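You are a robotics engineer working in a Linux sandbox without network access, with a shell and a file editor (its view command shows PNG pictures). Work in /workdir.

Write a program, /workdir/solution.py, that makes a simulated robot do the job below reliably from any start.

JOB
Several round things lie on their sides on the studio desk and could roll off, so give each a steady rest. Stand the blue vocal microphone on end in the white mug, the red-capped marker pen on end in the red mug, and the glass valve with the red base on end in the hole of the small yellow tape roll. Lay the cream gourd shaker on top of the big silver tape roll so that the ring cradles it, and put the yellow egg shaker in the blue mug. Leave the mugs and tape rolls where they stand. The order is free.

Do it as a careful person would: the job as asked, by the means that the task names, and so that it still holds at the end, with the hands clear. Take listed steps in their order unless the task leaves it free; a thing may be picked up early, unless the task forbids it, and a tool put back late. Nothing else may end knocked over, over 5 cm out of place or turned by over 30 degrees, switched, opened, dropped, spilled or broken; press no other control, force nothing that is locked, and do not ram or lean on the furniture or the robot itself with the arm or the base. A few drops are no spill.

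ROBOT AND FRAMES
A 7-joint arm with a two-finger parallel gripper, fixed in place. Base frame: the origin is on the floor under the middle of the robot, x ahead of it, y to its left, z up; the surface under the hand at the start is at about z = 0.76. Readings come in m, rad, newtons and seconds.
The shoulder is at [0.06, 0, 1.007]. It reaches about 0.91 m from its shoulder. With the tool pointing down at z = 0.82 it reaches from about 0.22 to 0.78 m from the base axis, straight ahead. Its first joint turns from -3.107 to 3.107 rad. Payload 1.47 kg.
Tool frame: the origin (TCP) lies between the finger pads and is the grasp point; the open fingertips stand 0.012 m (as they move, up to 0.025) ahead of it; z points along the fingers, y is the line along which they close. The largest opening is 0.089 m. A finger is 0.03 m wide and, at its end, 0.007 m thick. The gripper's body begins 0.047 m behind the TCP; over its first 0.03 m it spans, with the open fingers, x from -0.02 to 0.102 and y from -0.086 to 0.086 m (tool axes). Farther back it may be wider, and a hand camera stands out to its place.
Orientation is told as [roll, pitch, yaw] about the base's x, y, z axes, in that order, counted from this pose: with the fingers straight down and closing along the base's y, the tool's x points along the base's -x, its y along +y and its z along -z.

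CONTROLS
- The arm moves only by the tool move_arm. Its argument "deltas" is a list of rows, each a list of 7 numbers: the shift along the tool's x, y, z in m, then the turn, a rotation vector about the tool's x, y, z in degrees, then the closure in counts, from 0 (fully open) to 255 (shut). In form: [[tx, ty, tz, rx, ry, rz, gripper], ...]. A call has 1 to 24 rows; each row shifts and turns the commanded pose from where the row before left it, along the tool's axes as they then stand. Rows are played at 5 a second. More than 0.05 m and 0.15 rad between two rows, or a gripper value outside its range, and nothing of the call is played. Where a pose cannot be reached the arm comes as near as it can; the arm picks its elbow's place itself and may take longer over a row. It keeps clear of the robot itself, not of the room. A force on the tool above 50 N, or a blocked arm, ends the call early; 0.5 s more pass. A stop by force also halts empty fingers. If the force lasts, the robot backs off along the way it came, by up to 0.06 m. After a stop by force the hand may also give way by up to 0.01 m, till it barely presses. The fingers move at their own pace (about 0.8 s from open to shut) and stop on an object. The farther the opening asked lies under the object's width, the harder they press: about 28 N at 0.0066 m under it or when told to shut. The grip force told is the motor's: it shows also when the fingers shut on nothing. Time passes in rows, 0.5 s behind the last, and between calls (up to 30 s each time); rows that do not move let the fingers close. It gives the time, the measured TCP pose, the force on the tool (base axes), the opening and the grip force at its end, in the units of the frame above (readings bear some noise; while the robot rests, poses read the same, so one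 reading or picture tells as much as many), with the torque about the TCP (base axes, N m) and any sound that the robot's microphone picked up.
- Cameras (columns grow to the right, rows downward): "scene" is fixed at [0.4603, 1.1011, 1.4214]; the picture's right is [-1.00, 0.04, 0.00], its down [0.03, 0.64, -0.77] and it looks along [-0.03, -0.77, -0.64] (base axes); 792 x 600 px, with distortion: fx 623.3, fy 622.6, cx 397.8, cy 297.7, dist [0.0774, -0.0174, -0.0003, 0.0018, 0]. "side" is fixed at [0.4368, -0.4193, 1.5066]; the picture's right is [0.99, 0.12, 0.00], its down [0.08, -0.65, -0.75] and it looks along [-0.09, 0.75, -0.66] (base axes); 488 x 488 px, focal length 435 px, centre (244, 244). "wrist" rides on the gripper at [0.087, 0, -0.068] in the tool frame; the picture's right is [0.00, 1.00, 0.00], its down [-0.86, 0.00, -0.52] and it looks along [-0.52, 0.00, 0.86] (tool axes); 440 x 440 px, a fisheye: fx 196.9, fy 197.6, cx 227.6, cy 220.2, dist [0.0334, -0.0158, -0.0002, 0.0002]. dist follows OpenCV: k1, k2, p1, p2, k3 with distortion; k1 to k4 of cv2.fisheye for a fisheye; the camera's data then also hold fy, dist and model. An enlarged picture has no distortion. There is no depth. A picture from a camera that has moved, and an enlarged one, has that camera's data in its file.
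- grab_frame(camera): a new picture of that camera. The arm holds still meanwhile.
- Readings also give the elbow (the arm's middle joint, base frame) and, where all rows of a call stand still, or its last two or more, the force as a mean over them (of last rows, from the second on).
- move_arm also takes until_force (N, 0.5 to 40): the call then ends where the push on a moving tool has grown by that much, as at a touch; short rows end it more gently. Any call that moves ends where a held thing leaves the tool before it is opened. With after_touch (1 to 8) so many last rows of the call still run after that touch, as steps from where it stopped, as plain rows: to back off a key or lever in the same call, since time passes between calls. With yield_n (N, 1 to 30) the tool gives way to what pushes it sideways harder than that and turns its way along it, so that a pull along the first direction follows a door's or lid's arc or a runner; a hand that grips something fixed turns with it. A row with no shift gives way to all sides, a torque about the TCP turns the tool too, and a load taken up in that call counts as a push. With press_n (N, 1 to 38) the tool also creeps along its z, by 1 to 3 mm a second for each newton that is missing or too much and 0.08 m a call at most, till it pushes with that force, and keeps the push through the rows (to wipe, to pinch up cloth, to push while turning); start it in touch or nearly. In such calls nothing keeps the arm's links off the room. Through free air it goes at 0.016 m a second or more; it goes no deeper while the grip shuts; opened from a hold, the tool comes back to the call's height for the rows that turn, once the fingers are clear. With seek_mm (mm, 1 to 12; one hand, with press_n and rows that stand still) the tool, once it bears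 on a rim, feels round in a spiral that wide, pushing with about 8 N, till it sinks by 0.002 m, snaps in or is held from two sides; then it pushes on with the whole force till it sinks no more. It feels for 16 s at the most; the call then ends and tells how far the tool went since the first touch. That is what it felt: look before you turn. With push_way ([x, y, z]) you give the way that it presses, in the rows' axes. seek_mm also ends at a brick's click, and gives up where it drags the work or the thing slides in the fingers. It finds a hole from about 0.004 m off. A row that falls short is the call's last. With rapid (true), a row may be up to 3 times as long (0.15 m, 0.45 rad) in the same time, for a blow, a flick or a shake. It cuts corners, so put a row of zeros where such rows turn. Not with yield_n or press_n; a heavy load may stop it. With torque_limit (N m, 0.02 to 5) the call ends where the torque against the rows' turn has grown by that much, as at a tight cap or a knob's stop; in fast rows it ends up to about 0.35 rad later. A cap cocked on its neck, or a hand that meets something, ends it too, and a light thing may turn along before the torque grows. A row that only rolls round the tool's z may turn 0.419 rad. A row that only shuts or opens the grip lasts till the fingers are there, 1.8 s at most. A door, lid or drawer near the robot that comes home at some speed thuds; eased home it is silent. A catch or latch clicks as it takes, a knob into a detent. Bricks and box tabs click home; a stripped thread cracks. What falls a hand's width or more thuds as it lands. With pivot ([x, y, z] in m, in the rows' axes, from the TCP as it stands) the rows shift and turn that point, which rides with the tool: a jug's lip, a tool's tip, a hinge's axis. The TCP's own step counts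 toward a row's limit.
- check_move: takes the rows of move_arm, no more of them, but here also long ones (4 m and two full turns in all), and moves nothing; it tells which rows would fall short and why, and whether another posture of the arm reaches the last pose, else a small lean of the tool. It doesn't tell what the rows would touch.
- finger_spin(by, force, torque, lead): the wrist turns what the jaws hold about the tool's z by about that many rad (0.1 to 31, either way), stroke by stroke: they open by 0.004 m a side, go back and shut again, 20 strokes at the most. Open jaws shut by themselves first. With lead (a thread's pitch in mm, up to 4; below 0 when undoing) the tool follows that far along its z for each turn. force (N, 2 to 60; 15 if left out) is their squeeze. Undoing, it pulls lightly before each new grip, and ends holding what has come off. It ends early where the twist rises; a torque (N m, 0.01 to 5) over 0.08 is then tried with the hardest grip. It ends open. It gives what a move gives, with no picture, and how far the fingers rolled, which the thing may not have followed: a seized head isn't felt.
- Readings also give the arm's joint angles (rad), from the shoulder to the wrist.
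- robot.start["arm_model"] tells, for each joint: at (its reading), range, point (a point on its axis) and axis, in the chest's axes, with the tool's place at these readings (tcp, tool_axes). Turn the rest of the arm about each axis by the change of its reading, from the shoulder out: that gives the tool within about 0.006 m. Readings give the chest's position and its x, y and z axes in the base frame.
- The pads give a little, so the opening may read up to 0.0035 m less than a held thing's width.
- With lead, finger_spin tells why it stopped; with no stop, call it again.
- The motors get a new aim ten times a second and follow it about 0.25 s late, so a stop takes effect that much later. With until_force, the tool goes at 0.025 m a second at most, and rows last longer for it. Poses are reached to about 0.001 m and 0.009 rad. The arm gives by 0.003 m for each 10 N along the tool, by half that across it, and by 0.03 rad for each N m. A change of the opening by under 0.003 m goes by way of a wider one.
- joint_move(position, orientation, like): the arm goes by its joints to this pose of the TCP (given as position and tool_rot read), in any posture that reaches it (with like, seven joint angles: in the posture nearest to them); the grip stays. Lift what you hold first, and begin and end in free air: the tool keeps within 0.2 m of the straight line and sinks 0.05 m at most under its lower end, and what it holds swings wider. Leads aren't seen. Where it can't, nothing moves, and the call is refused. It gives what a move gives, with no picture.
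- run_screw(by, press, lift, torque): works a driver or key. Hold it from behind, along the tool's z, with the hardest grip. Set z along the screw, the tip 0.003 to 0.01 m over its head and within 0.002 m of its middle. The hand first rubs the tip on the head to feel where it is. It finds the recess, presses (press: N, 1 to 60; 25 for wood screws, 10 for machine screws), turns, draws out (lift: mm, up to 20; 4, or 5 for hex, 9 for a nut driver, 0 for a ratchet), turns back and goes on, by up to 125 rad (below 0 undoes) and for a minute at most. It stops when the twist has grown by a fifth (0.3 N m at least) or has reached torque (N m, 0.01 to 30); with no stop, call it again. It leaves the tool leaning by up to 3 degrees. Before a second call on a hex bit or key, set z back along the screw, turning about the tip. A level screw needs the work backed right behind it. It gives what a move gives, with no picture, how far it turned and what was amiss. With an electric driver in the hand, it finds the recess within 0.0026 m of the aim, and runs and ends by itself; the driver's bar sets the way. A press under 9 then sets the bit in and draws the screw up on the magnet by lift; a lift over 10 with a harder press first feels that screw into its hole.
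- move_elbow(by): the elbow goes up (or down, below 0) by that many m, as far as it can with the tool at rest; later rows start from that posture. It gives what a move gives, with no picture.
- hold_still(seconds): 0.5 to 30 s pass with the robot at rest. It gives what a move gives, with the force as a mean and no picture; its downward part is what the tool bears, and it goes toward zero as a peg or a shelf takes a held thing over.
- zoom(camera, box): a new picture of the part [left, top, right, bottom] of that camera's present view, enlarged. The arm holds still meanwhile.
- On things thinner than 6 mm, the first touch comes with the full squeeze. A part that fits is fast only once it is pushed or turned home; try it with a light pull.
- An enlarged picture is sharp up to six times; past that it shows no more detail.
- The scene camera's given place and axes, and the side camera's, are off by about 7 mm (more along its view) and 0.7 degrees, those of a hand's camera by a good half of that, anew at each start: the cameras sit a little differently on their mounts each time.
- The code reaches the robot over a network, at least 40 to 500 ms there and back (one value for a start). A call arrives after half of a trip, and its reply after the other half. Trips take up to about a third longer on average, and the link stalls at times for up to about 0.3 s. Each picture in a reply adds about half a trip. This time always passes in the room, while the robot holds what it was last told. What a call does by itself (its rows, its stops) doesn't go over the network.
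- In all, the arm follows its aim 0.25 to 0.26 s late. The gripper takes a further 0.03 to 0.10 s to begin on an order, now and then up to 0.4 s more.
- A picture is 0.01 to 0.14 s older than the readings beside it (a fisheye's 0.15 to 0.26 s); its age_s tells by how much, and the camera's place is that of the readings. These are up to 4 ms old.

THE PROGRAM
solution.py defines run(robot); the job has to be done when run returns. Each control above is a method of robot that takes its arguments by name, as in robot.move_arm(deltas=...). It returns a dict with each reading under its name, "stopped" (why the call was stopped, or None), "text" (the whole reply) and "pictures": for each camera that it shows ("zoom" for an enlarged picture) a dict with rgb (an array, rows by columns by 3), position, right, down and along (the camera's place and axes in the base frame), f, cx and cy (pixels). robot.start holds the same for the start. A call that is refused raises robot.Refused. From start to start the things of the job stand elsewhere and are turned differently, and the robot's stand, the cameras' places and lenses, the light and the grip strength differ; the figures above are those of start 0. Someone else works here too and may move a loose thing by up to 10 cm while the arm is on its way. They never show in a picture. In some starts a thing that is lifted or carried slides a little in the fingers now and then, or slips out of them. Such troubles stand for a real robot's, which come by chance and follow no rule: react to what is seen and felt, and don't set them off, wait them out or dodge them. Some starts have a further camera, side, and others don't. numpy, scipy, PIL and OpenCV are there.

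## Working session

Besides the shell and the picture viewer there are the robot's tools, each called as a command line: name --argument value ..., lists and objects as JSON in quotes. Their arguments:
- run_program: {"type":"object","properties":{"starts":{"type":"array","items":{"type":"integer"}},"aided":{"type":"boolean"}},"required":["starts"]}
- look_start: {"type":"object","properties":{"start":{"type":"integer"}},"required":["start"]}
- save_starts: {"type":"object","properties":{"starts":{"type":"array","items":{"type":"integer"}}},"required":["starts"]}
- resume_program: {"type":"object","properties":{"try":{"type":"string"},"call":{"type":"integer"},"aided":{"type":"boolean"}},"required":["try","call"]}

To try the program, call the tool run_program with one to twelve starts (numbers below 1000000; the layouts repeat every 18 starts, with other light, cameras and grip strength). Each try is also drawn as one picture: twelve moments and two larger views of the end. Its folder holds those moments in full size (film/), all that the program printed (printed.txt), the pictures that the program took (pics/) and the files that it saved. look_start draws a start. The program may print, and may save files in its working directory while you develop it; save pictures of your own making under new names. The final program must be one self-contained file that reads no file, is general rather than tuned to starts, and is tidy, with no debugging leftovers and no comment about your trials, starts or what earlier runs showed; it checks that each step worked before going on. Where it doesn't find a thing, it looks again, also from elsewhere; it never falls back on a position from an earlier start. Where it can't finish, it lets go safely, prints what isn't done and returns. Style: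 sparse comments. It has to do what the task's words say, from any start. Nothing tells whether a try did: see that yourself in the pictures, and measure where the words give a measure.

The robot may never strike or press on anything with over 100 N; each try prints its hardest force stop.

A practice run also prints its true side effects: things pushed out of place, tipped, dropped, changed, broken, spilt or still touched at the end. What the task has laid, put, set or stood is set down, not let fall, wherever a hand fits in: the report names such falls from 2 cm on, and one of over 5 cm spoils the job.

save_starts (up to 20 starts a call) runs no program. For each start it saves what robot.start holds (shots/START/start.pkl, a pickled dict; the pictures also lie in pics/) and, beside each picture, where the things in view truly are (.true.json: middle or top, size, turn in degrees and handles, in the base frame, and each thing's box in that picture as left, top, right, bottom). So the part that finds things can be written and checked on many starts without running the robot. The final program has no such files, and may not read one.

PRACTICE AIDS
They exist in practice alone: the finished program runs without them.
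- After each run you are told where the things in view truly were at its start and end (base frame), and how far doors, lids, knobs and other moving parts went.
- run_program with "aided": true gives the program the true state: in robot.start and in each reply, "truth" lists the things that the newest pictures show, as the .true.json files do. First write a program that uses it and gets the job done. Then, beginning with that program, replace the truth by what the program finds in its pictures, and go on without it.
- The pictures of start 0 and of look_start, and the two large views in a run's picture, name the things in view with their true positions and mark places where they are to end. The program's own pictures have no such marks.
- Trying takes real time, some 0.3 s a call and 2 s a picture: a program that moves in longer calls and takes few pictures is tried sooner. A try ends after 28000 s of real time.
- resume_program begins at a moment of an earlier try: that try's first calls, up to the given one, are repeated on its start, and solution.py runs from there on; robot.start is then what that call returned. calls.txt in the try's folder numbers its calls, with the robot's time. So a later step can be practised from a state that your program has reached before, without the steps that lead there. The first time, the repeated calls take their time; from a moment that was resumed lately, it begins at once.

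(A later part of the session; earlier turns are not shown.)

run_program --starts '[73,75,77,78,79,83,84,85,86,88,94,100]' --aided true

```text
start 73: the program ran to its end; ended at 355 s after 218 calls; force stops 0; side effects: none; picture: runs/021_start73/film.png
truly, at the start (base frame, m): gourd shaker middle [0.829, 0.068, 0.795], turned 115.0 degrees; duct tape middle [0.515, 0.04, 0.784], turned 134.0 degrees; egg shaker middle [0.307, 0.34, 0.781], turned -97.0 degrees; mug middle [0.549, 0.608, 0.807], turned 45.0 degrees; marker pen middle [0.322, 0.463, 0.769], turned -21.0 degrees; mug middle [0.364, 0.19, 0.807], turned 21.0 degrees; vocal microphone middle [0.573, 0.421, 0.784], turned -128.0 degrees; mug middle [0.765, 0.305, 0.807], turned 20.0 degrees; amplifier valve middle [0.423, 0.321, 0.775], turned 126.0 degrees; insulating tape middle [0.593, 0.256, 0.769], turned -135.0 degrees
truly, at the end (base frame, m): gourd shaker middle [0.517, 0.039, 0.842], turned 108.0 degrees; duct tape middle [0.515, 0.04, 0.784], turned 134.0 degrees; egg shaker middle [0.528, 0.598, 0.788], turned 156.0 degrees; mug middle [0.546, 0.603, 0.807], turned 38.0 degrees; marker pen middle [0.344, 0.178, 0.834], turned -12.0 degrees; mug middle [0.363, 0.186, 0.807], turned 17.0 degrees; vocal microphone middle [0.743, 0.303, 0.872], turned 55.0 degrees; mug middle [0.765, 0.305, 0.807], turned 20.0 degrees; amplifier valve middle [0.592, 0.254, 0.807], turned 34.0 degrees; insulating tape middle [0.592, 0.256, 0.769], turned -135.0 degrees
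truly, parts that move: transport remote save button slides from 0 (shut) to 4 (open) mm: -0 at the start, -0 to -0 on the way, -0 at the end; transport remote record button slides from 0 (shut) to 4 (open) mm: -0 at the start, -0 to -0 on the way, -0 at the end; transport remote tempo knob turns from 0 (shut) to 270 (open) degrees: 180 at the start, 180 to 180 on the way, 180 at the end; transport remote play button slides from 0 (shut) to 4 (open) mm: -0 at the start, -0 to -0 on the way, -0 at the end; transport remote stop button slides from 0 (shut) to 4 (open) mm: -0 at the start, -0 to -0 on the way, -0 at the end; keyboard c six key turns from 0 (shut) to 2 (open) degrees: -0 at the start, -0 to -0 on the way, -0 at the end; keyboard b five key turns from 0 (shut) to 2 (open) degrees: -0 at the start, -0 to -0 on the way, -0 at the end; keyboard a sharp five key turns from 0 (shut) to 2 (open) degrees: -0 at the start, -0 to -0 on the way, -0 at the end
Trouble: the held thing left the tool; the commanded pose is now the measured one
All five things are at rest.
wall 339s cpu 45s calls 218 rss 220MB

start 75: the program ran to its end; ended at 247 s after 185 calls; force stops 0; side effects: none; picture: runs/021_start75/film.png
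truly, at the start (base frame, m): gourd shaker middle [0.781, 0.052, 0.795], turned -49.0 degrees; duct tape middle [0.427, 0.079, 0.784], turned 13.0 degrees; egg shaker middle [0.196, 0.316, 0.781], turned -39.0 degrees; mug middle [0.478, 0.592, 0.807], turned -49.0 degrees; marker pen middle [0.414, 0.516, 0.769], turned 106.0 degrees; mug middle [0.326, 0.173, 0.807], turned 46.0 degrees; vocal microphone middle [0.617, 0.458, 0.784], turned -26.0 degrees; mug middle [0.742, 0.24, 0.807], turned 42.0 degrees; amplifier valve middle [0.39, 0.361, 0.775], turned 86.0 degrees; insulating tape middle [0.573, 0.275, 0.769], turned -135.0 degrees
truly, at the end (base frame, m): gourd shaker middle [0.426, 0.078, 0.843], turned -96.0 degrees; duct tape middle [0.427, 0.079, 0.784], turned 14.0 degrees; egg shaker middle [0.466, 0.611, 0.788], turned -29.0 degrees; mug middle [0.478, 0.594, 0.807], turned -47.0 degrees; marker pen middle [0.315, 0.16, 0.834], turned -113.0 degrees; mug middle [0.326, 0.173, 0.807], turned 46.0 degrees; vocal microphone middle [0.73, 0.226, 0.872], turned 42.0 degrees; mug middle [0.742, 0.24, 0.807], turned 42.0 degrees; amplifier valve middle [0.573, 0.276, 0.807], turned 29.0 degrees; insulating tape middle [0.573, 0.275, 0.769], turned -135.0 degrees
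truly, parts that move: desk writing board slides from 0 (shut) to 320 (open) mm: 0 at the start, 0 to 0 on the way, 0 at the end; keyboard c six key turns from 0 (shut) to 2 (open) degrees: -0 at the start, -0 to -0 on the way, -0 at the end; transport remote save button slides from 0 (shut) to 4 (open) mm: -0 at the start, -0 to -0 on the way, -0 at the end; keyboard b five key turns from 0 (shut) to 2 (open) degrees: -0 at the start, -0 to -0 on the way, -0 at the end; transport remote record button slides from 0 (shut) to 4 (open) mm: -0 at the start, -0 to -0 on the way, -0 at the end; transport remote tempo knob turns from 0 (shut) to 270 (open) degrees: 180 at the start, 180 to 180 on the way, 180 at the end; right gooseneck lamp switch turns from 0 (shut) to 38 (open) degrees: 38 at the start, 38 to 38 on the way, 38 at the end; transport remote play button slides from 0 (shut) to 4 (open) mm: -0 at the start, -0 to -0 on the way, -0 at the end
All five things are at rest.
wall 274s cpu 38s calls 185 rss 218MB

start 77: the program ran to its end; ended at 305 s after 201 calls; force stops 0; side effects: none; picture: runs/021_start77/film.png
truly, at the start (base frame, m): gourd shaker middle [0.648, -0.502, 0.795], turned -107.0 degrees; duct tape middle [0.463, -0.317, 0.784], turned 39.0 degrees; egg shaker middle [0.358, 0.125, 0.781], turned -111.0 degrees; mug middle [0.818, -0.022, 0.807], turned 0.0 degrees; marker pen middle [0.58, 0.043, 0.769], turned 144.0 degrees; mug middle [0.373, -0.146, 0.807], turned 24.0 degrees; vocal microphone middle [0.719, -0.159, 0.784], turned 121.0 degrees; mug middle [0.78, -0.38, 0.807], turned -90.0 degrees; amplifier valve middle [0.501, -0.105, 0.775], turned 161.0 degrees; insulating tape middle [0.6,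 -0.302, 0.769], turned 180.0 degrees
truly, at the end (base frame, m): gourd shaker middle [0.463, -0.319, 0.843], turned 168.0 degrees; duct tape middle [0.463, -0.317, 0.784], turned 39.0 degrees; egg shaker middle [0.797, -0.016, 0.788], turned 96.0 degrees; mug middle [0.813, -0.024, 0.807], turned 1.0 degrees; marker pen middle [0.356, -0.155, 0.834], turned -116.0 degrees; mug middle [0.373, -0.146, 0.807], turned 24.0 degrees; vocal microphone middle [0.777, -0.365, 0.872], turned 31.0 degrees; mug middle [0.78, -0.38, 0.807], turned -90.0 degrees; amplifier valve middle [0.6, -0.302, 0.807], turned -11.0 degrees; insulating tape middle [0.6, -0.303, 0.769], turned 180.0 degrees
truly, parts that move: right gooseneck lamp switch turns from 0 (shut) to 38 (open) degrees: 38 at the start, 38 to 38 on the way, 38 at the end; transport remote save button slides from 0 (shut) to 4 (open) mm: -0 at the start, -0 to -0 on the way, -0 at the end; transport remote record button slides from 0 (shut) to 4 (open) mm: -0 at the start, -0 to -0 on the way, -0 at the end; transport remote tempo knob turns from 0 (shut) to 270 (open) degrees: 180 at the start, 180 to 180 on the way, 180 at the end; transport remote play button slides from 0 (shut) to 4 (open) mm: -0 at the start, -0 to -0 on the way, -0 at the end; transport remote stop button slides from 0 (shut) to 4 (open) mm: -0 at the start, -0 to -0 on the way, -0 at the end; keyboard c six key turns from 0 (shut) to 2 (open) degrees: -0 at the start, -0 to -0 on the way, -0 at the end; keyboard b five key turns from 0 (shut) to 2 (open) degrees: -0 at the start, -0 to -0 on the way, -0 at the end
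REFUSED joint_move it found no way there; nothing moved
REFUSED joint_move it found no way there; nothing moved
All five things are at rest.
wall 310s cpu 41s calls 201 rss 219MB

start 78: the program ran to its end; ended at 297 s after 192 calls; force stops 0; side effects: none; picture: runs/021_start78/film.png
truly, at the start (base frame, m): gourd shaker middle [0.783, 0.087, 0.795], turned -135.0 degrees; duct tape middle [0.409, 0.192, 0.784], turned -46.0 degrees; egg shaker middle [0.217, 0.351, 0.781], turned -87.0 degrees; mug middle [0.55, 0.655, 0.807], turned 92.0 degrees; marker pen middle [0.404, 0.55, 0.769], turned 123.0 degrees; mug middle [0.295, 0.295, 0.807], turned -135.0 degrees; vocal microphone middle [0.583, 0.527, 0.784], turned -45.0 degrees; mug middle [0.745, 0.281, 0.807], turned 113.0 degrees; amplifier valve middle [0.244, 0.426, 0.775], turned -140.0 degrees; insulating tape middle [0.573, 0.337, 0.769], turned 0.0 degrees
truly, at the end (base frame, m): gourd shaker middle [0.408, 0.195, 0.842], turned -108.0 degrees; duct tape middle [0.409, 0.192, 0.784], turned -46.0 degrees; egg shaker middle [0.556, 0.637, 0.788], turned 158.0 degrees; mug middle [0.549, 0.653, 0.807], turned 93.0 degrees; marker pen middle [0.307, 0.306, 0.834], turned -175.0 degrees; mug middle [0.295, 0.295, 0.807], turned -135.0 degrees; vocal microphone middle [0.747, 0.268, 0.872], turned 54.0 degrees; mug middle [0.745, 0.281, 0.807], turned 113.0 degrees; amplifier valve middle [0.574, 0.337, 0.807], turned 51.0 degrees; insulating tape middle [0.573, 0.337, 0.769], turned 0.0 degrees
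truly, parts that move: desk writing board slides from 0 (shut) to 320 (open) mm: 0 at the start, 0 to 0 on the way, 0 at the end; keyboard c six key turns from 0 (shut) to 2 (open) degrees: -0 at the start, -0 to -0 on the way, -0 at the end; keyboard b five key turns from 0 (shut) to 2 (open) degrees: -0 at the start, -0 to -0 on the way, -0 at the end; keyboard a five key turns from 0 (shut) to 2 (open) degrees: -0 at the start, -0 to -0 on the way, -0 at the end; keyboard a sharp five key turns from 0 (shut) to 2 (open) degrees: -0 at the start, -0 to -0 on the way, -0 at the end; transport remote save button slides from 0 (shut) to 4 (open) mm: -0 at the start, -0 to -0 on the way, -0 at the end; transport remote record button slides from 0 (shut) to 4 (open) mm: -0 at the start, -0 to -0 on the way, -0 at the end; transport remote tempo knob turns from 0 (shut) to 270 (open) degrees: 180 at the start, 180 to 180 on the way, 180 at the end
All five things are at rest.
wall 298s cpu 35s calls 192 rss 218MB

start 79: the program ran to its end; ended at 232 s after 195 calls; force stops 0; side effects: none; picture: runs/021_start79/film.png
truly, at the start (base frame, m): gourd shaker middle [0.88, 0.125, 0.795], turned -47.0 degrees; duct tape middle [0.451, 0.18, 0.784], turned 142.0 degrees; egg shaker middle [0.321, 0.443, 0.781], turned -153.0 degrees; mug middle [0.554, 0.61, 0.807], turned -53.0 degrees; marker pen middle [0.438, 0.451, 0.769], turned 51.0 degrees; mug middle [0.317, 0.246, 0.807], turned -135.0 degrees; vocal microphone middle [0.605, 0.478, 0.784], turned -45.0 degrees; mug middle [0.766, 0.359, 0.807], turned -45.0 degrees; amplifier valve middle [0.42, 0.326, 0.775], turned -70.0 degrees; insulating tape middle [0.56, 0.291, 0.769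], turned -149.0 degrees
truly, at the end (base frame, m): gourd shaker middle [0.451, 0.176, 0.842], turned -84.0 degrees; duct tape middle [0.451, 0.18, 0.784], turned 142.0 degrees; egg shaker middle [0.548, 0.618, 0.788], turned 125.0 degrees; mug middle [0.552, 0.61, 0.807], turned -53.0 degrees; marker pen middle [0.33, 0.258, 0.834], turned -65.0 degrees; mug middle [0.317, 0.246, 0.807], turned -135.0 degrees; vocal microphone middle [0.749, 0.371, 0.872], turned 66.0 degrees; mug middle [0.766, 0.359, 0.807], turned -45.0 degrees; amplifier valve middle [0.449, 0.267, 0.775], turned -86.0 degrees; insulating tape middle [0.56, 0.291, 0.769], turned -149.0 degrees
truly, parts that move: desk writing board slides from 0 (shut) to 320 (open) mm: 0 at the start, 0 to 0 on the way, 0 at the end; transport remote save button slides from 0 (shut) to 4 (open) mm: -0 at the start, -0 to -0 on the way, -0 at the end; right gooseneck lamp switch turns from 0 (shut) to 38 (open) degrees: 38 at the start, 38 to 38 on the way, 38 at the end; transport remote record button slides from 0 (shut) to 4 (open) mm: -0 at the start, -0 to -0 on the way, -0 at the end; transport remote tempo knob turns from 0 (shut) to 270 (open) degrees: 180 at the start, 180 to 180 on the way, 180 at the end; transport remote play button slides from 0 (shut) to 4 (open) mm: -0 at the start, -0 to -0 on the way, -0 at the end; keyboard c six key turns from 0 (shut) to 2 (open) degrees: -0 at the start, -0 to -0 on the way, -0 at the end; keyboard b five key turns from 0 (shut) to 2 (open) degrees: -0 at the start, -0 to -0 on the way, -0 at the end
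Trouble: no way to take the valve
Trouble: no way to take the valve
Trouble: no way to take the valve
Trouble: no way to take the valve
Trouble: no way to take the valve
Trouble: no way to take the valve
Not done: the valve is not at rest with the yellow roll
wall 264s cpu 41s calls 195 rss 217MB

start 83: the program ran to its end; ended at 234 s after 182 calls; force stops 0; side effects: none; picture: runs/021_start83/film.png
truly, at the start (base frame, m): gourd shaker middle [0.774, 0.053, 0.795], turned -176.0 degrees; duct tape middle [0.474, 0.03, 0.784], turned 16.0 degrees; egg shaker middle [0.157, 0.46, 0.781], turned -148.0 degrees; mug middle [0.492, 0.665, 0.807], turned 45.0 degrees; marker pen middle [0.37, 0.648, 0.769], turned -135.0 degrees; mug middle [0.339, 0.253, 0.807], turned -12.0 degrees; vocal microphone middle [0.496, 0.518, 0.784], turned -62.0 degrees; mug middle [0.703, 0.38, 0.807], turned 167.0 degrees; amplifier valve middle [0.247, 0.367, 0.775], turned 139.0 degrees; insulating tape middle [0.525, 0.367, 0.769], turned 44.0 degrees; desk writing board middle [0.427, 0.416, 0.679], slid to 0.0 (shut 0.0, open 0.32)
truly, at the end (base frame, m): gourd shaker middle [0.476, 0.027, 0.842], turned 106.0 degrees; duct tape middle [0.474, 0.031, 0.784], turned 16.0 degrees; egg shaker middle [0.482, 0.648, 0.788], turned 151.0 degrees; mug middle [0.49, 0.66, 0.807], turned 45.0 degrees; marker pen middle [0.319, 0.254, 0.834], turned -57.0 degrees; mug middle [0.339, 0.253, 0.807], turned -12.0 degrees; vocal microphone middle [0.716, 0.379, 0.872], turned 66.0 degrees; mug middle [0.703, 0.38, 0.807], turned 167.0 degrees; amplifier valve middle [0.525, 0.368, 0.807], turned 41.0 degrees; insulating tape middle [0.525, 0.368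, 0.769], turned 43.0 degrees
truly, parts that move: desk writing board slides from 0 (shut) to 320 (open) mm: 0 at the start, 0 to 0 on the way, 0 at the end; right gooseneck lamp switch turns from 0 (shut) to 38 (open) degrees: 38 at the start, 38 to 38 on the way, 38 at the end; keyboard c six key turns from 0 (shut) to 2 (open) degrees: -0 at the start, -0 to -0 on the way, -0 at the end; keyboard b five key turns from 0 (shut) to 2 (open) degrees: -0 at the start, -0 to -0 on the way, -0 at the end; transport remote save button slides from 0 (shut) to 4 (open) mm: -0 at the start, -0 to -0 on the way, -0 at the end; keyboard a five key turns from 0 (shut) to 2 (open) degrees: -0 at the start, -0 to -0 on the way, -0 at the end; transport remote record button slides from 0 (shut) to 4 (open) mm: -0 at the start, -0 to -0 on the way, -0 at the end; transport remote tempo knob turns from 0 (shut) to 270 (open) degrees: 180 at the start, 180 to 180 on the way, 180 at the end
All five things are at rest.
wall 283s cpu 39s calls 182 rss 219MB

start 84: the program ran to its end; ended at 322 s after 262 calls; force stops 0; side effects: none; picture: runs/021_start84/film.png
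truly, at the start (base frame, m): gourd shaker middle [0.677, 0.158, 0.795], turned 51.0 degrees; duct tape middle [0.412, 0.158, 0.784], turned -98.0 degrees; egg shaker middle [0.078, 0.465, 0.781], turned 170.0 degrees; mug middle [0.49, 0.667, 0.807], turned 45.0 degrees; marker pen middle [0.256, 0.563, 0.769], turned -69.0 degrees; mug middle [0.27, 0.228, 0.807], turned -125.0 degrees; vocal microphone middle [0.525, 0.476, 0.784], turned -131.0 degrees; mug middle [0.716, 0.377, 0.807], turned -75.0 degrees; amplifier valve middle [0.406, 0.397, 0.775], turned 152.0 degrees; insulating tape middle [0.534, 0.315, 0.769], turned -135.0 degrees
truly, at the end (base frame, m): gourd shaker middle [0.414, 0.16, 0.842], turned 60.0 degrees; duct tape middle [0.412, 0.158, 0.784], turned -98.0 degrees; egg shaker middle [0.478, 0.652, 0.788], turned 149.0 degrees; mug middle [0.49, 0.667, 0.807], turned 45.0 degrees; marker pen middle [0.281, 0.245, 0.834], turned -81.0 degrees; mug middle [0.27, 0.228, 0.807], turned -125.0 degrees; vocal microphone middle [0.716, 0.397, 0.872], turned 30.0 degrees; mug middle [0.716, 0.377, 0.807], turned -75.0 degrees; amplifier valve middle [0.526, 0.326, 0.807], turned 26.0 degrees; insulating tape middle [0.526, 0.326, 0.769], turned -131.0 degrees
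truly, parts that move: desk writing board slides from 0 (shut) to 320 (open) mm: 0 at the start, 0 to 0 on the way, 0 at the end; transport remote save button slides from 0 (shut) to 4 (open) mm: -0 at the start, -0 to -0 on the way, -0 at the end; keyboard c six key turns from 0 (shut) to 2 (open) degrees: -0 at the start, -0 to -0 on the way, -0 at the end; transport remote record button slides from 0 (shut) to 4 (open) mm: -0 at the start, -0 to -0 on the way, -0 at the end; keyboard b five key turns from 0 (shut) to 2 (open) degrees: -0 at the start, -0 to -0 on the way, -0 at the end; right gooseneck lamp switch turns from 0 (shut) to 38 (open) degrees: 38 at the start, 38 to 38 on the way, 38 at the end; transport remote tempo knob turns from 0 (shut) to 270 (open) degrees: 180 at the start, 180 to 180 on the way, 180 at the end; transport remote stop button slides from 0 (shut) to 4 (open) mm: -0 at the start, -0 to -0 on the way, -0 at the end
Trouble: the held thing left the tool; the commanded pose is now the measured one
Trouble: the microphone slid out to the fingertips
All five things are at rest.
wall 351s cpu 57s calls 262 rss 223MB

start 85: the program ran to its end; ended at 272 s after 196 calls; force stops 0; side effects: none; picture: runs/021_start85/film.png
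truly, at the start (base frame, m): gourd shaker middle [0.822, 0.022, 0.795], turned -150.0 degrees; duct tape middle [0.418, 0.105, 0.784], turned 156.0 degrees; egg shaker middle [0.349, 0.575, 0.781], turned 112.0 degrees; mug middle [0.478, 0.636, 0.807], turned -121.0 degrees; marker pen middle [0.391, 0.486, 0.769], turned -135.0 degrees; mug middle [0.231, 0.286, 0.807], turned -165.0 degrees; vocal microphone middle [0.547, 0.553, 0.784], turned 139.0 degrees; mug middle [0.717, 0.338, 0.807], turned -104.0 degrees; amplifier valve middle [0.417, 0.413, 0.775], turned 138.0 degrees; insulating tape middle [0.494, 0.288, 0.769], turned 119.0 degrees; right gooseneck lamp switch middle [0.668, -0.081, 0.789], turned to 38.0 degrees (shut 0.0, open 38.0)
truly, at the end (base frame, m): gourd shaker middle [0.414, 0.105, 0.842], turned -72.0 degrees; duct tape middle [0.418, 0.105, 0.784], turned 156.0 degrees; egg shaker middle [0.491, 0.653, 0.788], turned 108.0 degrees; mug middle [0.477, 0.636, 0.807], turned -120.0 degrees; marker pen middle [0.246, 0.291, 0.834], turned 162.0 degrees; mug middle [0.231, 0.286, 0.807], turned -165.0 degrees; vocal microphone middle [0.716, 0.359, 0.872], turned 55.0 degrees; mug middle [0.717, 0.338, 0.807], turned -104.0 degrees; amplifier valve middle [0.495, 0.288, 0.807], turned 18.0 degrees; insulating tape middle [0.494, 0.288, 0.769], turned 119.0 degrees
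truly, parts that move: right gooseneck lamp switch turns from 0 (shut) to 38 (open) degrees: 38 at the start, 38 to 38 on the way, 38 at the end; keyboard c six key turns from 0 (shut) to 2 (open) degrees: -0 at the start, -0 to -0 on the way, -0 at the end; keyboard b five key turns from 0 (shut) to 2 (open) degrees: -0 at the start, -0 to -0 on the way, -0 at the end; transport remote save button slides from 0 (shut) to 4 (open) mm: -0 at the start, -0 to -0 on the way, -0 at the end; transport remote record button slides from 0 (shut) to 4 (open) mm: -0 at the start, -0 to -0 on the way, -0 at the end; transport remote tempo knob turns from 0 (shut) to 270 (open) degrees: 180 at the start, 180 to 180 on the way, 180 at the end; transport remote play button slides from 0 (shut) to 4 (open) mm: -0 at the start, -0 to -0 on the way, -0 at the end; transport remote stop button slides from 0 (shut) to 4 (open) mm: -0 at the start, -0 to -0 on the way, -0 at the end
REFUSED joint_move it found no way there; nothing moved
All five things are at rest.
wall 308s cpu 41s calls 196 rss 219MB

start 86: the program ran to its end; ended at 281 s after 214 calls; force stops 0; side effects: none; picture: runs/021_start86/film.png
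truly, at the start (base frame, m): gourd shaker middle [0.607, 0.192, 0.795], turned 94.0 degrees; duct tape middle [0.45, 0.103, 0.784], turned -160.0 degrees; egg shaker middle [0.344, 0.568, 0.781], turned 5.0 degrees; mug middle [0.489, 0.682, 0.807], turned 20.0 degrees; marker pen middle [0.412, 0.52, 0.769], turned 58.0 degrees; mug middle [0.328, 0.298, 0.807], turned 122.0 degrees; vocal microphone middle [0.557, 0.529, 0.784], turned -58.0 degrees; mug middle [0.753, 0.383, 0.807], turned 118.0 degrees; amplifier valve middle [0.409, 0.388, 0.775], turned 130.0 degrees; insulating tape middle [0.554, 0.337, 0.769], turned 26.0 degrees
truly, at the end (base frame, m): gourd shaker middle [0.448, 0.102, 0.842], turned 84.0 degrees; duct tape middle [0.45, 0.103, 0.784], turned -160.0 degrees; egg shaker middle [0.467, 0.678, 0.788], turned -29.0 degrees; mug middle [0.489, 0.683, 0.807], turned 20.0 degrees; marker pen middle [0.338, 0.285, 0.834], turned -52.0 degrees; mug middle [0.328, 0.298, 0.807], turned 122.0 degrees; vocal microphone middle [0.757, 0.37, 0.872], turned 66.0 degrees; mug middle [0.753, 0.383, 0.807], turned 118.0 degrees; amplifier valve middle [0.549, 0.393, 0.807], turned 42.0 degrees; insulating tape middle [0.55, 0.392, 0.769], turned 23.0 degrees
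truly, parts that move: keyboard c six key turns from 0 (shut) to 2 (open) degrees: -0 at the start, -0 to -0 on the way, -0 at the end; keyboard b five key turns from 0 (shut) to 2 (open) degrees: -0 at the start, -0 to -0 on the way, -0 at the end; keyboard a five key turns from 0 (shut) to 2 (open) degrees: -0 at the start, -0 to -0 on the way, -0 at the end; keyboard a sharp five key turns from 0 (shut) to 2 (open) degrees: -0 at the start, -0 to -0 on the way, -0 at the end; transport remote save button slides from 0 (shut) to 4 (open) mm: -0 at the start, -0 to -0 on the way, -0 at the end; transport remote record button slides from 0 (shut) to 4 (open) mm: -0 at the start, -0 to -0 on the way, -0 at the end; transport remote tempo knob turns from 0 (shut) to 270 (open) degrees: 180 at the start, 180 to 180 on the way, 180 at the end; transport remote play button slides from 0 (shut) to 4 (open) mm: -0 at the start, -0 to -0 on the way, -0 at the end
Trouble: the held thing left the tool; the commanded pose is now the measured one
REFUSED joint_move it found no way there; nothing moved
All five things are at rest.
wall 302s cpu 37s calls 214 rss 221MB

start 88: the program ran to its end; ended at 237 s after 193 calls; force stops 0; side effects: none; picture: runs/021_start88/film.png
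truly, at the start (base frame, m): gourd shaker middle [0.807, 0.054, 0.795], turned -76.0 degrees; duct tape middle [0.424, 0.112, 0.784], turned -72.0 degrees; egg shaker middle [0.135, 0.383, 0.781], turned -14.0 degrees; mug middle [0.464, 0.692, 0.807], turned 45.0 degrees; marker pen middle [0.364, 0.593, 0.769], turned -119.0 degrees; mug middle [0.327, 0.263, 0.807], turned 34.0 degrees; vocal microphone middle [0.496, 0.584, 0.784], turned 128.0 degrees; mug middle [0.68, 0.259, 0.807], turned -69.0 degrees; amplifier valve middle [0.339, 0.432, 0.775], turned 80.0 degrees; insulating tape middle [0.615, 0.371, 0.769], turned -51.0 degrees
truly, at the end (base frame, m): gourd shaker middle [0.421, 0.108, 0.841], turned -144.0 degrees; duct tape middle [0.424, 0.112, 0.784], turned -72.0 degrees; egg shaker middle [0.458, 0.672, 0.788], turned -17.0 degrees; mug middle [0.464, 0.692, 0.807], turned 45.0 degrees; marker pen middle [0.311, 0.249, 0.834], turned -56.0 degrees; mug middle [0.327, 0.263, 0.807], turned 34.0 degrees; vocal microphone middle [0.672, 0.279, 0.872], turned 25.0 degrees; mug middle [0.68, 0.259, 0.807], turned -69.0 degrees; amplifier valve middle [0.614, 0.371, 0.807], turned 41.0 degrees; insulating tape middle [0.614, 0.37, 0.769], turned -51.0 degrees
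truly, parts that move: desk writing board slides from 0 (shut) to 320 (open) mm: 0 at the start, 0 to 0 on the way, 0 at the end; keyboard c six key turns from 0 (shut) to 2 (open) degrees: -0 at the start, -0 to -0 on the way, -0 at the end; keyboard b five key turns from 0 (shut) to 2 (open) degrees: -0 at the start, -0 to -0 on the way, -0 at the end; keyboard a five key turns from 0 (shut) to 2 (open) degrees: -0 at the start, -0 to -0 on the way, -0 at the end; keyboard a sharp five key turns from 0 (shut) to 2 (open) degrees: -0 at the start, -0 to -0 on the way, -0 at the end; transport remote save button slides from 0 (shut) to 4 (open) mm: -0 at the start, -0 to -0 on the way, -0 at the end; transport remote record button slides from 0 (shut) to 4 (open) mm: -0 at the start, -0 to -0 on the way, -0 at the end; transport remote play button slides from 0 (shut) to 4 (open) mm: -0 at the start, -0 to -0 on the way, -0 at the end
All five things are at rest.
wall 273s cpu 35s calls 193 rss 219MB

start 94: the program ran to its end; ended at 274 s after 194 calls; force stops 0; side effects: none; picture: runs/021_start94/film.png
truly, at the start (base frame, m): gourd shaker middle [0.779, -0.021, 0.795], turned 88.0 degrees; duct tape middle [0.609, 0.047, 0.784], turned 67.0 degrees; egg shaker middle [0.42, 0.194, 0.781], turned -29.0 degrees; mug middle [0.33, 0.396, 0.807], turned 90.0 degrees; marker pen middle [0.273, 0.23, 0.769], turned 91.0 degrees; mug middle [0.452, -0.11, 0.807], turned -172.0 degrees; vocal microphone middle [0.526, 0.312, 0.784], turned -113.0 degrees; mug middle [0.745, 0.345, 0.807], turned -43.0 degrees; amplifier valve middle [0.451, 0.063, 0.775], turned -157.0 degrees; insulating tape middle [0.61, 0.178, 0.769], turned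 -90.0 degrees
truly, at the end (base frame, m): gourd shaker middle [0.614, 0.047, 0.843], turned 96.0 degrees; duct tape middle [0.609, 0.047, 0.784], turned 67.0 degrees; egg shaker middle [0.34, 0.379, 0.789], turned 7.0 degrees; mug middle [0.329, 0.398, 0.807], turned 93.0 degrees; marker pen middle [0.466, -0.109, 0.834], turned -57.0 degrees; mug middle [0.452, -0.11, 0.807], turned -172.0 degrees; vocal microphone middle [0.73, 0.352, 0.872], turned 150.0 degrees; mug middle [0.745, 0.345, 0.807], turned -43.0 degrees; amplifier valve middle [0.612, 0.178, 0.807], turned 54.0 degrees; insulating tape middle [0.61, 0.178, 0.769], turned -90.0 degrees
truly, parts that move: transport remote save button slides from 0 (shut) to 4 (open) mm: -0 at the start, -0 to -0 on the way, -0 at the end; transport remote record button slides from 0 (shut) to 4 (open) mm: -0 at the start, -0 to -0 on the way, -0 at the end; keyboard c six key turns from 0 (shut) to 2 (open) degrees: -0 at the start, -0 to -0 on the way, -0 at the end; transport remote tempo knob turns from 0 (shut) to 270 (open) degrees: 180 at the start, 180 to 180 on the way, 180 at the end; transport remote play button slides from 0 (shut) to 4 (open) mm: -0 at the start, -0 to -0 on the way, -0 at the end; keyboard b five key turns from 0 (shut) to 2 (open) degrees: -0 at the start, -0 to -0 on the way, -0 at the end; right gooseneck lamp switch turns from 0 (shut) to 38 (open) degrees: 38 at the start, 38 to 38 on the way, 38 at the end; keyboard a sharp five key turns from 0 (shut) to 2 (open) degrees: -0 at the start, -0 to -0 on the way, -0 at the end
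All five things are at rest.
wall 297s cpu 40s calls 194 rss 220MB

start 100: the program ran to its end; ended at 249 s after 188 calls; force stops 0; side effects: none; picture: runs/021_start100/film.png
truly, at the start (base frame, m): gourd shaker middle [0.634, 0.025, 0.795], turned -159.0 degrees; duct tape middle [0.45, 0.126, 0.784], turned -28.0 degrees; egg shaker middle [0.234, 0.473, 0.781], turned -135.0 degrees; mug middle [0.509, 0.694, 0.807], turned 156.0 degrees; marker pen middle [0.356, 0.557, 0.769], turned -108.0 degrees; mug middle [0.253, 0.324, 0.807], turned -68.0 degrees; vocal microphone middle [0.653, 0.547, 0.784], turned -154.0 degrees; mug middle [0.74, 0.363, 0.807], turned 167.0 degrees; amplifier valve middle [0.43, 0.4, 0.775], turned 6.0 degrees; insulating tape middle [0.556, 0.333, 0.769], turned -101.0 degrees
truly, at the end (base frame, m): gourd shaker middle [0.451, 0.128, 0.842], turned -121.0 degrees; duct tape middle [0.45, 0.126, 0.784], turned -28.0 degrees; egg shaker middle [0.522, 0.691, 0.792], turned 141.0 degrees; mug middle [0.507, 0.692, 0.807], turned 153.0 degrees; marker pen middle [0.243, 0.34, 0.834], turned 159.0 degrees; mug middle [0.253, 0.324, 0.807], turned -68.0 degrees; vocal microphone middle [0.753, 0.362, 0.872], turned 85.0 degrees; mug middle [0.74, 0.363, 0.807], turned 167.0 degrees; amplifier valve middle [0.556, 0.333, 0.807], turned 60.0 degrees; insulating tape middle [0.556, 0.333, 0.769], turned -101.0 degrees
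truly, parts that move: keyboard c six key turns from 0 (shut) to 2 (open) degrees: -0 at the start, -0 to -0 on the way, -0 at the end; keyboard b five key turns from 0 (shut) to 2 (open) degrees: -0 at the start, -0 to -0 on the way, -0 at the end; transport remote save button slides from 0 (shut) to 4 (open) mm: -0 at the start, -0 to -0 on the way, -0 at the end; transport remote record button slides from 0 (shut) to 4 (open) mm: -0 at the start, -0 to -0 on the way, -0 at the end; right gooseneck lamp switch turns from 0 (shut) to 38 (open) degrees: 38 at the start, 38 to 38 on the way, 38 at the end; transport remote play button slides from 0 (shut) to 4 (open) mm: -0 at the start, -0 to -0 on the way, -0 at the end; transport remote tempo knob turns from 0 (shut) to 270 (open) degrees: 180 at the start, 180 to 180 on the way, 180 at the end; transport remote stop button slides from 0 (shut) to 4 (open) mm: -0 at the start, -0 to -0 on the way, -0 at the end
All five things are at rest.
wall 271s cpu 36s calls 188 rss 200MB
```

```bash
cd /workdir; ls; wc -l src/*; cat src/f_plan.py
```

```text
dev
pics
runs
shots
solution.py
src
start0
v
   60 src/a_head.py
   92 src/b_shapes.py
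  378 src/c_vision.py
  173 src/d_room.py
  118 src/e_body.py
  282 src/f_plan.py
   70 src/g_arm.py
   46 src/h_eyes.py
  516 src/i_job.py
 1735 total
# ---------------------------------------------------------------- planning

@dataclass
class Task:
    target: str
    grips: dict       # places along the thing to take it by, with their costs
    pitches: dict     # leans of the hand toward the thing's nearer end, in degrees, with their costs
    depth: float      # how far the fingers reach past its axis
    contact: float    # the least length of contact with a pad
    floor: float      # the height of its middle when it rests in the target
    stands: bool


TASKS = {
    "egg": Task("blue mug", {-0.004: 0}, {0: 0, 15: 1, -15: 1, 30: 2, -30: 2}, 0.008, 0.02, 0.096, False),
    "gourd": Task("silver roll", {0.001: 0, -0.001: 0, 0.015: 0.6, -0.015: 0.6, 0.028: 1.5, -0.028: 1.5},
                  {0: 0, 10: 0.2, 20: 0.5, 30: 1, 40: 1.7, 50: 2.5, 60: 3.3}, 0.015, 0.022, 0.08, False),
    "pen": Task("red mug", {0.046: 0, 0.053: 0.5, -0.046: 2, -0.053: 2.5, 0.0: 5},
                {30: 0, 40: 0, 20: 0.3, 50: 0.6, 10: 1, 0: 2}, 0.007, 0.011, 0.075, True),
    "microphone": Task("white mug", {0.022: 0, 0.01: 0.5},
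                       {30: 0, 20: 0.1, 40: 0.2, 10: 0.5, 0: 1, -10: 2, -20: 3, -30: 4}, 0.017, 0.022, 0.113, True),
    "valve": Task("yellow roll", {0.018: 0, 0.008: 0.5, 0.0: 2},
                  {40: 0, 30: 0.3, 50: 0.4, 20: 1, 10: 2, 0: 3, -20: 4}, 0.0135, 0.02, 0.048, True),
}
STANDOFF = 0.07
REGRASP_COST, HEMMED_IN_COST = 4, 5.5


@dataclass
class Move:
    """A tool pose that is reached from `outer` and left toward `away` in straight lines."""
    cost: float
    p: np.ndarray
    R: np.ndarray
    outer: np.ndarray
    away: np.ndarray
    q: np.ndarray       # the posture at `outer`
    width: float        # the opening of the empty fingers


def combinations(*choices):
    return [a.ravel() for a in np.meshgrid(*choices, indexing="ij")]


def carrying(held, axes, sides):
    """Tool axes that give the held thing these axes, and turn its upper side these ways."""
    return tool_axes(axes, sides) @ tool_axes(held.axis, np.asarray(held.side)).T


class Planner:
    def __init__(self, chain, room):
        self.chain, self.room = chain, room
        self.random = np.random.default_rng(0)
        self.bumps = []   # where the arm's balls were when something unseen stopped it

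    def avoid(self, postures):
        self.bumps += list(self.chain.balls(np.array(postures), HAND_BALLS)[0])

    def clearance(self, q, width, held=None, skip=(), low=False):
        """The least gap around arm, hand and held thing. With `low` the latter two may come down to the desk."""
        soft = finger_balls(width) if held is None else np.vstack([finger_balls(width), thing_balls(held)])
        centres, radii = self.chain.balls(q, np.vstack([HAND_BALLS, soft]))
        height = centres[..., 2] - DESK
        if low:
            height[:, -len(soft):] = 1
        gaps = [norm(centres[:, :len(bump)] - bump).max(1) - 0.06 for bump in self.bumps]
        return np.min(gaps + [(np.minimum(self.room.distance(centres, skip), height) - radii).min(1)], 0)

    def moves(self, cost, p, R, outer, legs, skip):
        """Keeps the poses that can be reached and left. `legs` lists (shift, opening, held thing) from each pose."""
        q, ok = self.chain.inverse(p, R)
        index = np.flatnonzero(ok)
        q, gap, ends = q[index], np.ones(len(index)), []
        cost = cost[index] + self.chain.strain(q)
        for shift, width, held in legs:
            if not len(index):
                return []
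            end, ok = self.chain.inverse(p[index] + shift[index], R[index], q)
            for t in (0, 0.12, 0.3, 0.6, 1):
                gap = np.minimum(gap, self.clearance(q + t * (end - q), width, held, skip, low=True))
            cost = cost + 0.5 * self.chain.strain(end) + 2 * ramp(np.abs(end - q).max(1), 0.6, 1.2)
            ok &= gap > -0.004
            index, q, gap, cost, ends = index[ok], q[ok], gap[ok], cost[ok], [e[ok] for e in ends + [end]]
        cost = cost + np.interp(gap, [-0.004, 0.003, 0.012, 0.03], [9, 2.5, 0.5, 0])
        return [Move(cost[k], p[i], R[i], p[i] + outer[i], p[i] + legs[-1][0][i], ends[0][k], legs[-1][1])
                for k, i in enumerate(index)]

    def grasps(self, thing, place, pitch, flip):
        """Ways to take a thing that all hold it alike, best first."""
        task, shape, u = TASKS[thing.name], thing.shape, thing.axis
        upright = abs(u[2]) > 0.6
        rolls = np.arange(0, 360, 20) if upright else np.array([0, 8, -8, 16, -16, 24, -24, 32, -32])
        roll, spare = combinations(np.radians(rolls), [0.024, 0.012])
        above = turn(roll[:, None] * u) @ tool_axes(u, UP + [1e-6, 0, 0])[:, 0]
        sin, cos = np.sin(pitch), np.cos(pitch)
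        R = tool_axes(-cos * above - sin * u, flip * (cos * u - sin * above))
        grip, width = thing.point(place), 2 * shape.radius_at(place)
        opening = np.minimum(width + spare, WIDEST)
        dip = np.maximum(*(np.abs(R[:, 2, 1]) * (w / 2 + 0.007) + fingertip(w) - fingertip(width)
                           for w in (width, opening)))
        room_below = (grip[2] - DESK - 0.002 - dip) / np.maximum(above[:, 2], 0.3)
        depth = np.minimum(task.depth + (0 if task.stands else PAD_HALF * abs(sin)), room_below)
        x = np.linspace(-PAD_HALF, PAD_HALF, 31)
        behind = (depth[:, None] + sin * x - PAD_HALF * abs(sin)) / cos
        touch = (behind > 0.0015) & (behind < PAD_LENGTH)
        count = np.maximum(touch.sum(1), 1)
        p = (grip - (flip * dot(touch, x) / count)[:, None] * R[:, :, 0]
             - (fingertip(width) - dot(touch, behind) / count)[:, None] * R[:, :, 2])
        if (thing_distance(HAND_BALLS[:, :3], thing.in_tool(p[0], R[0])) - HAND_BALLS[:, 3]).min() < 0.003:
            return []
        firm = ((count - 1) * 0.001 / cos >= task.contact) & (depth > 0.5 * task.depth)
        cost = 0.7 * (spare < 0.02) + 2 * (1 - depth / depth.max()) + (0 if upright else 2 * np.abs(roll))
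        found = []
        for w in np.unique(opening[firm]):
            use = firm & (opening == w)
            back = -STANDOFF * R[use, :, 2]
            lift = 0.03 * UP + (0 if upright else 0.2) * level(back)
            legs = [(back, w, None), (lift, width, None)]
            found += [replace(move, width=w) for move in
                      self.moves(cost[use], p[use], R[use], back, legs, [thing.name])]
        return sorted(found, key=lambda move: move.cost)

    def placings(self, held, width):
        """Ways to bring a held thing to rest in its target."""
        task, shape = TASKS[held.name], held.shape
        target = self.room.things[task.target]
        yaws = np.radians(np.arange(0, 360, 12))
        held = top_up(held)
        if task.stands:
            yaw, lean = combinations(yaws, np.radians([0, 8, 16] if "mug" in task.target else [0]))
            axes = unit(UP + np.tan(lean)[:, None] * heading(yaw))
            R = carrying(replace(held, side=UP), axes, heading(yaw))
            centres = target.centre + task.floor * UP + (task.floor - 0.052) * level(axes)
            cost = 8 * lean
            rise = (target.shape.top + 0.02 - task.floor - rest_foot(held)) * axes
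        elif held.name == "gourd":
            yaw, roll = combinations(yaws, np.radians([0, 45, -45]))   # it has eight flat sides
            R = turn(roll[:, None] * heading(yaw)) @ carrying(held, heading(yaw), UP)
            centres, cost = target.centre + task.floor * UP, 2 * np.abs(roll)
            rise = np.tile(0.035 * UP, (len(R), 1))
        else:
            yaw, lean = combinations(yaws, np.radians([0, 5, -5, 10, -10, 14, -14, 18, -18, 22, -22, 26, -26,
                                                       30, -30, 35, -35]))
            R = tool_axes(np.tan(lean)[:, None] * heading(yaw) - UP, heading(yaw))
            centres, cost = target.centre + (task.floor + 0.012 * np.abs(lean))[:, None] * UP, 5 * np.abs(lean)
            rise = np.tile(0.05 * UP, (len(R), 1))
        p = centres - R @ held.centre
        opening = min(WIDEST, width + 0.005 if held.name == "egg" else 2 * shape.radius + 0.02)
        skip = [held.name] + ([task.target] if held.name == "egg" else [])
        away = rise if held.name == "egg" else -STANDOFF * R[:, :, 2]
        return self.moves(cost, p, R, rise, [(rise, width, None), (away, opening, None)], skip)

    def layings(self, held, width):
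        """Ways to lay a held thing on a free part of the desk, with its top toward the robot."""
        xy = grid(MAP_LOW, MAP_HIGH, 0.03).reshape(-1, 2)
        xy = xy[np.abs(norm(xy - SHOULDER[:2]) - 0.54) < 0.13]
        k, swing = combinations(range(len(xy)), np.radians([0, 30, -30, 55, -55]))
        centres, axes = held.shape.lying(xy[k], np.arctan2(-xy[k, 1], SHOULDER[0] - xy[k, 0]) + swing)
        points = centres[:, None] + np.linspace(held.shape.foot, held.shape.top, 7)[:, None] * axes[:, None]
        gap = np.minimum(self.room.distance(points, [held.name]),
                         self.room.look_up(self.room.inland, points) - 0.03).min(1) - held.shape.radius
        cost = np.abs(swing) + 3 * ramp(gap, 0.05, 0.01) + 5 * ramp(norm(xy[k] - SHOULDER[:2]), 0.55, 0.75)
        if self.room.lamp is not None:   # its light washes the colours out
            cost += ramp(norm(level(centres - self.room.lamp[0] - self.room.lamp[1] @ LAMP_SPOT)), 0.16, 0.1)
        use = np.argsort(np.where(gap > 0.01, cost, np.inf))[:min(200, np.sum(gap > 0.01))]
        if not len(use):
            return []
        R = carrying(held, axes[use], UP)
        rise = np.tile(0.05 * UP, (len(use), 1))
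        legs = [(rise, width, None), (-STANDOFF * R[:, :, 2], min(WIDEST, width + 0.02), None)]
        return self.moves(cost[use], centres[use] - R @ held.centre, R, rise, legs, [held.name])

    def lookouts(self, point, distance, width, name=None):
        """Poses from which the wrist camera sees a point from above: their costs, postures and tool axes."""
        outward = np.arctan2(point[1], point[0] - SHOULDER[0])
        yaw, sight, lean, side = combinations(np.radians(np.arange(-150, 151, 30)), np.radians([0, 22]),
                                              np.radians([0, 15, 30, 45]), np.radians([0, 50, -50]))
        ray = unit(np.tan(lean)[:, None] * heading(outward + side) - UP)
        R = tool_axes(ray, heading(outward + yaw)) @ turn(sight[:, None] * [0, 1, 0])
        q, ok = self.chain.inverse(point - distance * ray - R @ CAMERA, R)
        ok &= (self.clearance(q, width) > 0.035) & ((lean > 0) | (side == 0))
        ok[ok] = [not self.room.hides(point - distance * way, point[None], name)[0] for way in ray[ok]]
        return (3 * lean + self.chain.strain(q))[ok], q[ok], R[ok]

    def plans(self, thing, regrasp, limit):
        """Grasps that lead on, best first: the cost of all, the grasp, and whether it serves for the target."""
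        task, found = TASKS[thing.name], []
        sequels = [(self.placings, 0)] + [(self.layings, REGRASP_COST)] * regrasp
        for base, place, pitch, flip in sorted(
                (a + b, place, np.radians(pitch if place >= 0 else -pitch), flip)
                for place, a in task.grips.items() for pitch, b in task.pitches.items() for flip in (1, -1)):
            bound = min([limit] + [plan[0] + 0.3 for plan in found])
            if base > bound:
                break
            group = self.grasps(thing, place, pitch, flip)[:3]
            for destinations, extra in sequels:
                if group and base + extra + group[0].cost < bound:
                    ends = destinations(thing.in_tool(group[0].p, group[0].R), 2 * thing.shape.radius_at(place))
                    for grasp in group if ends else []:
                        # The grip never comes out just as planned, so more than one end should be open.
                        costs = sorted(end.cost + travel(grasp.q, end.q) for end in ends)
                        onward = np.mean((costs + [costs[0] + 6] * 2)[:3])
                        found.append((base + grasp.cost + extra + onward, grasp, not extra))
        return sorted((plan for plan in found if plan[0] < limit), key=lambda plan: plan[0])

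    def escape(self, q, gaps):
        """Small steps that lead from a posture out into the open."""
        steps = [q]
        while len(steps) < 9 and gaps(steps[-1][None])[0] < 0.045:
            shifts = unit(self.random.normal(0, 1, (150, 7)) * [0.6, 0.6, 0.1, 1, 1, 1, 0.5])
            tries = np.clip(steps[-1] + 0.08 * shifts, self.chain.low, self.chain.high)
            steps.append(tries[np.argmax(gaps(tries) + gaps((tries + steps[-1]) / 2))])
        return steps

    def route(self, start, goal, width, held=None):
        """Postures that lead from one posture to another clear of everything, with a load over the desk; or None."""
        def gaps(q):
            return self.clearance(q, width, held, [held.name] if held else [])

        ends = np.array([start, goal])
        end_gaps = gaps(ends)

        def over_desk(q, border):
            p, R = self.chain.forward(np.vstack([ends, q]))[:2]
            load = level(p + R @ held.centre)
            inland = self.room.look_up(self.room.inland, load)
            need = (inland[:2] - 0.012 + 0.4 * norm(load[:, None] - load[:2])).min(1)
            return np.all(inland >= np.minimum(need, border))

        def passable(a, b, margin):
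            q = np.linspace(a, b, int(np.abs(b - a).max() / 0.03) + 3)
            tcp = self.chain.forward(q)[0]
            need = np.minimum(margin, (end_gaps - 0.003 + 0.035 * norm(q[:, None] - ends)).min(1))
            return (segment_distance(tcp, tcp[0], tcp[-1] + 1e-6).max() < 0.12
                    and tcp[:, 2].min() > min(tcp[0, 2], tcp[-1, 2]) - 0.03
                    and (held is None or over_desk(q, 5 * (margin - 0.011))) and np.all(gaps(q) > need))

        if passable(start, goal, 0.025):
            return [goal]
        for scatter, margin in ((0.04, 0.025), (0.1, 0.025), (0.1, 0.016), (0.18, 0.01)):
            way_out, way_in = self.escape(start, gaps), self.escape(goal, gaps)
            between = np.linspace(way_out[-1], way_in[-1], 5)[self.random.integers(5, size=90)]
            p, R = self.chain.forward(between)[:2]
            p += self.random.normal(0, scatter, p.shape) * [1, 1, 0]
            p[:, 2] += self.random.uniform(0, 0.05 + 1.6 * scatter, len(p))
            q, ok = self.chain.inverse(p, R, between)
            nodes = np.vstack([ends, *way_out[1:], *way_in[1:], q[ok & (gaps(q) > 0.03)]])
            tcp = self.chain.forward(nodes)[0]
            lengths = travel(nodes[:, None], nodes) + norm(tcp[:, None] - tcp) + 0.05
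            checked = set()
            for _ in range(200):
                reach, before = dijkstra(lengths, indices=1, return_predecessors=True)
                if np.isinf(reach[0]):
                    break
                path = [0]
                while path[-1] != 1:
                    path.append(before[path[-1]])
                for a, b in zip(path, path[1:]):
                    if (a, b) not in checked and not passable(nodes[a], nodes[b], margin):
                        lengths[a, b] = lengths[b, a] = np.inf
                        lengths[[a, b]] += 0.02   # other ways through these postures are likely blocked too
                        break
                    checked.add((a, b))
                else:
                    return list(nodes[path[1:]])
        return None


def top_up(held):
    """The held thing with its axis toward the end that will be on top: the pen may stand on either."""
    return replace(held, axis=-held.axis) if held.name == "pen" and held.centre @ held.axis > 0 else held


def rest_foot(thing):
    """How far its lowest point lies along the axis; the valve's pins stand out from its outline."""
    return -0.048 if thing.name == "valve" else thing.shape.foot


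def travel(a, b):
    return 0.15 * norm((a - b) * [1.5, 1.5, 1, 1, 1, 1, 0.7])
```

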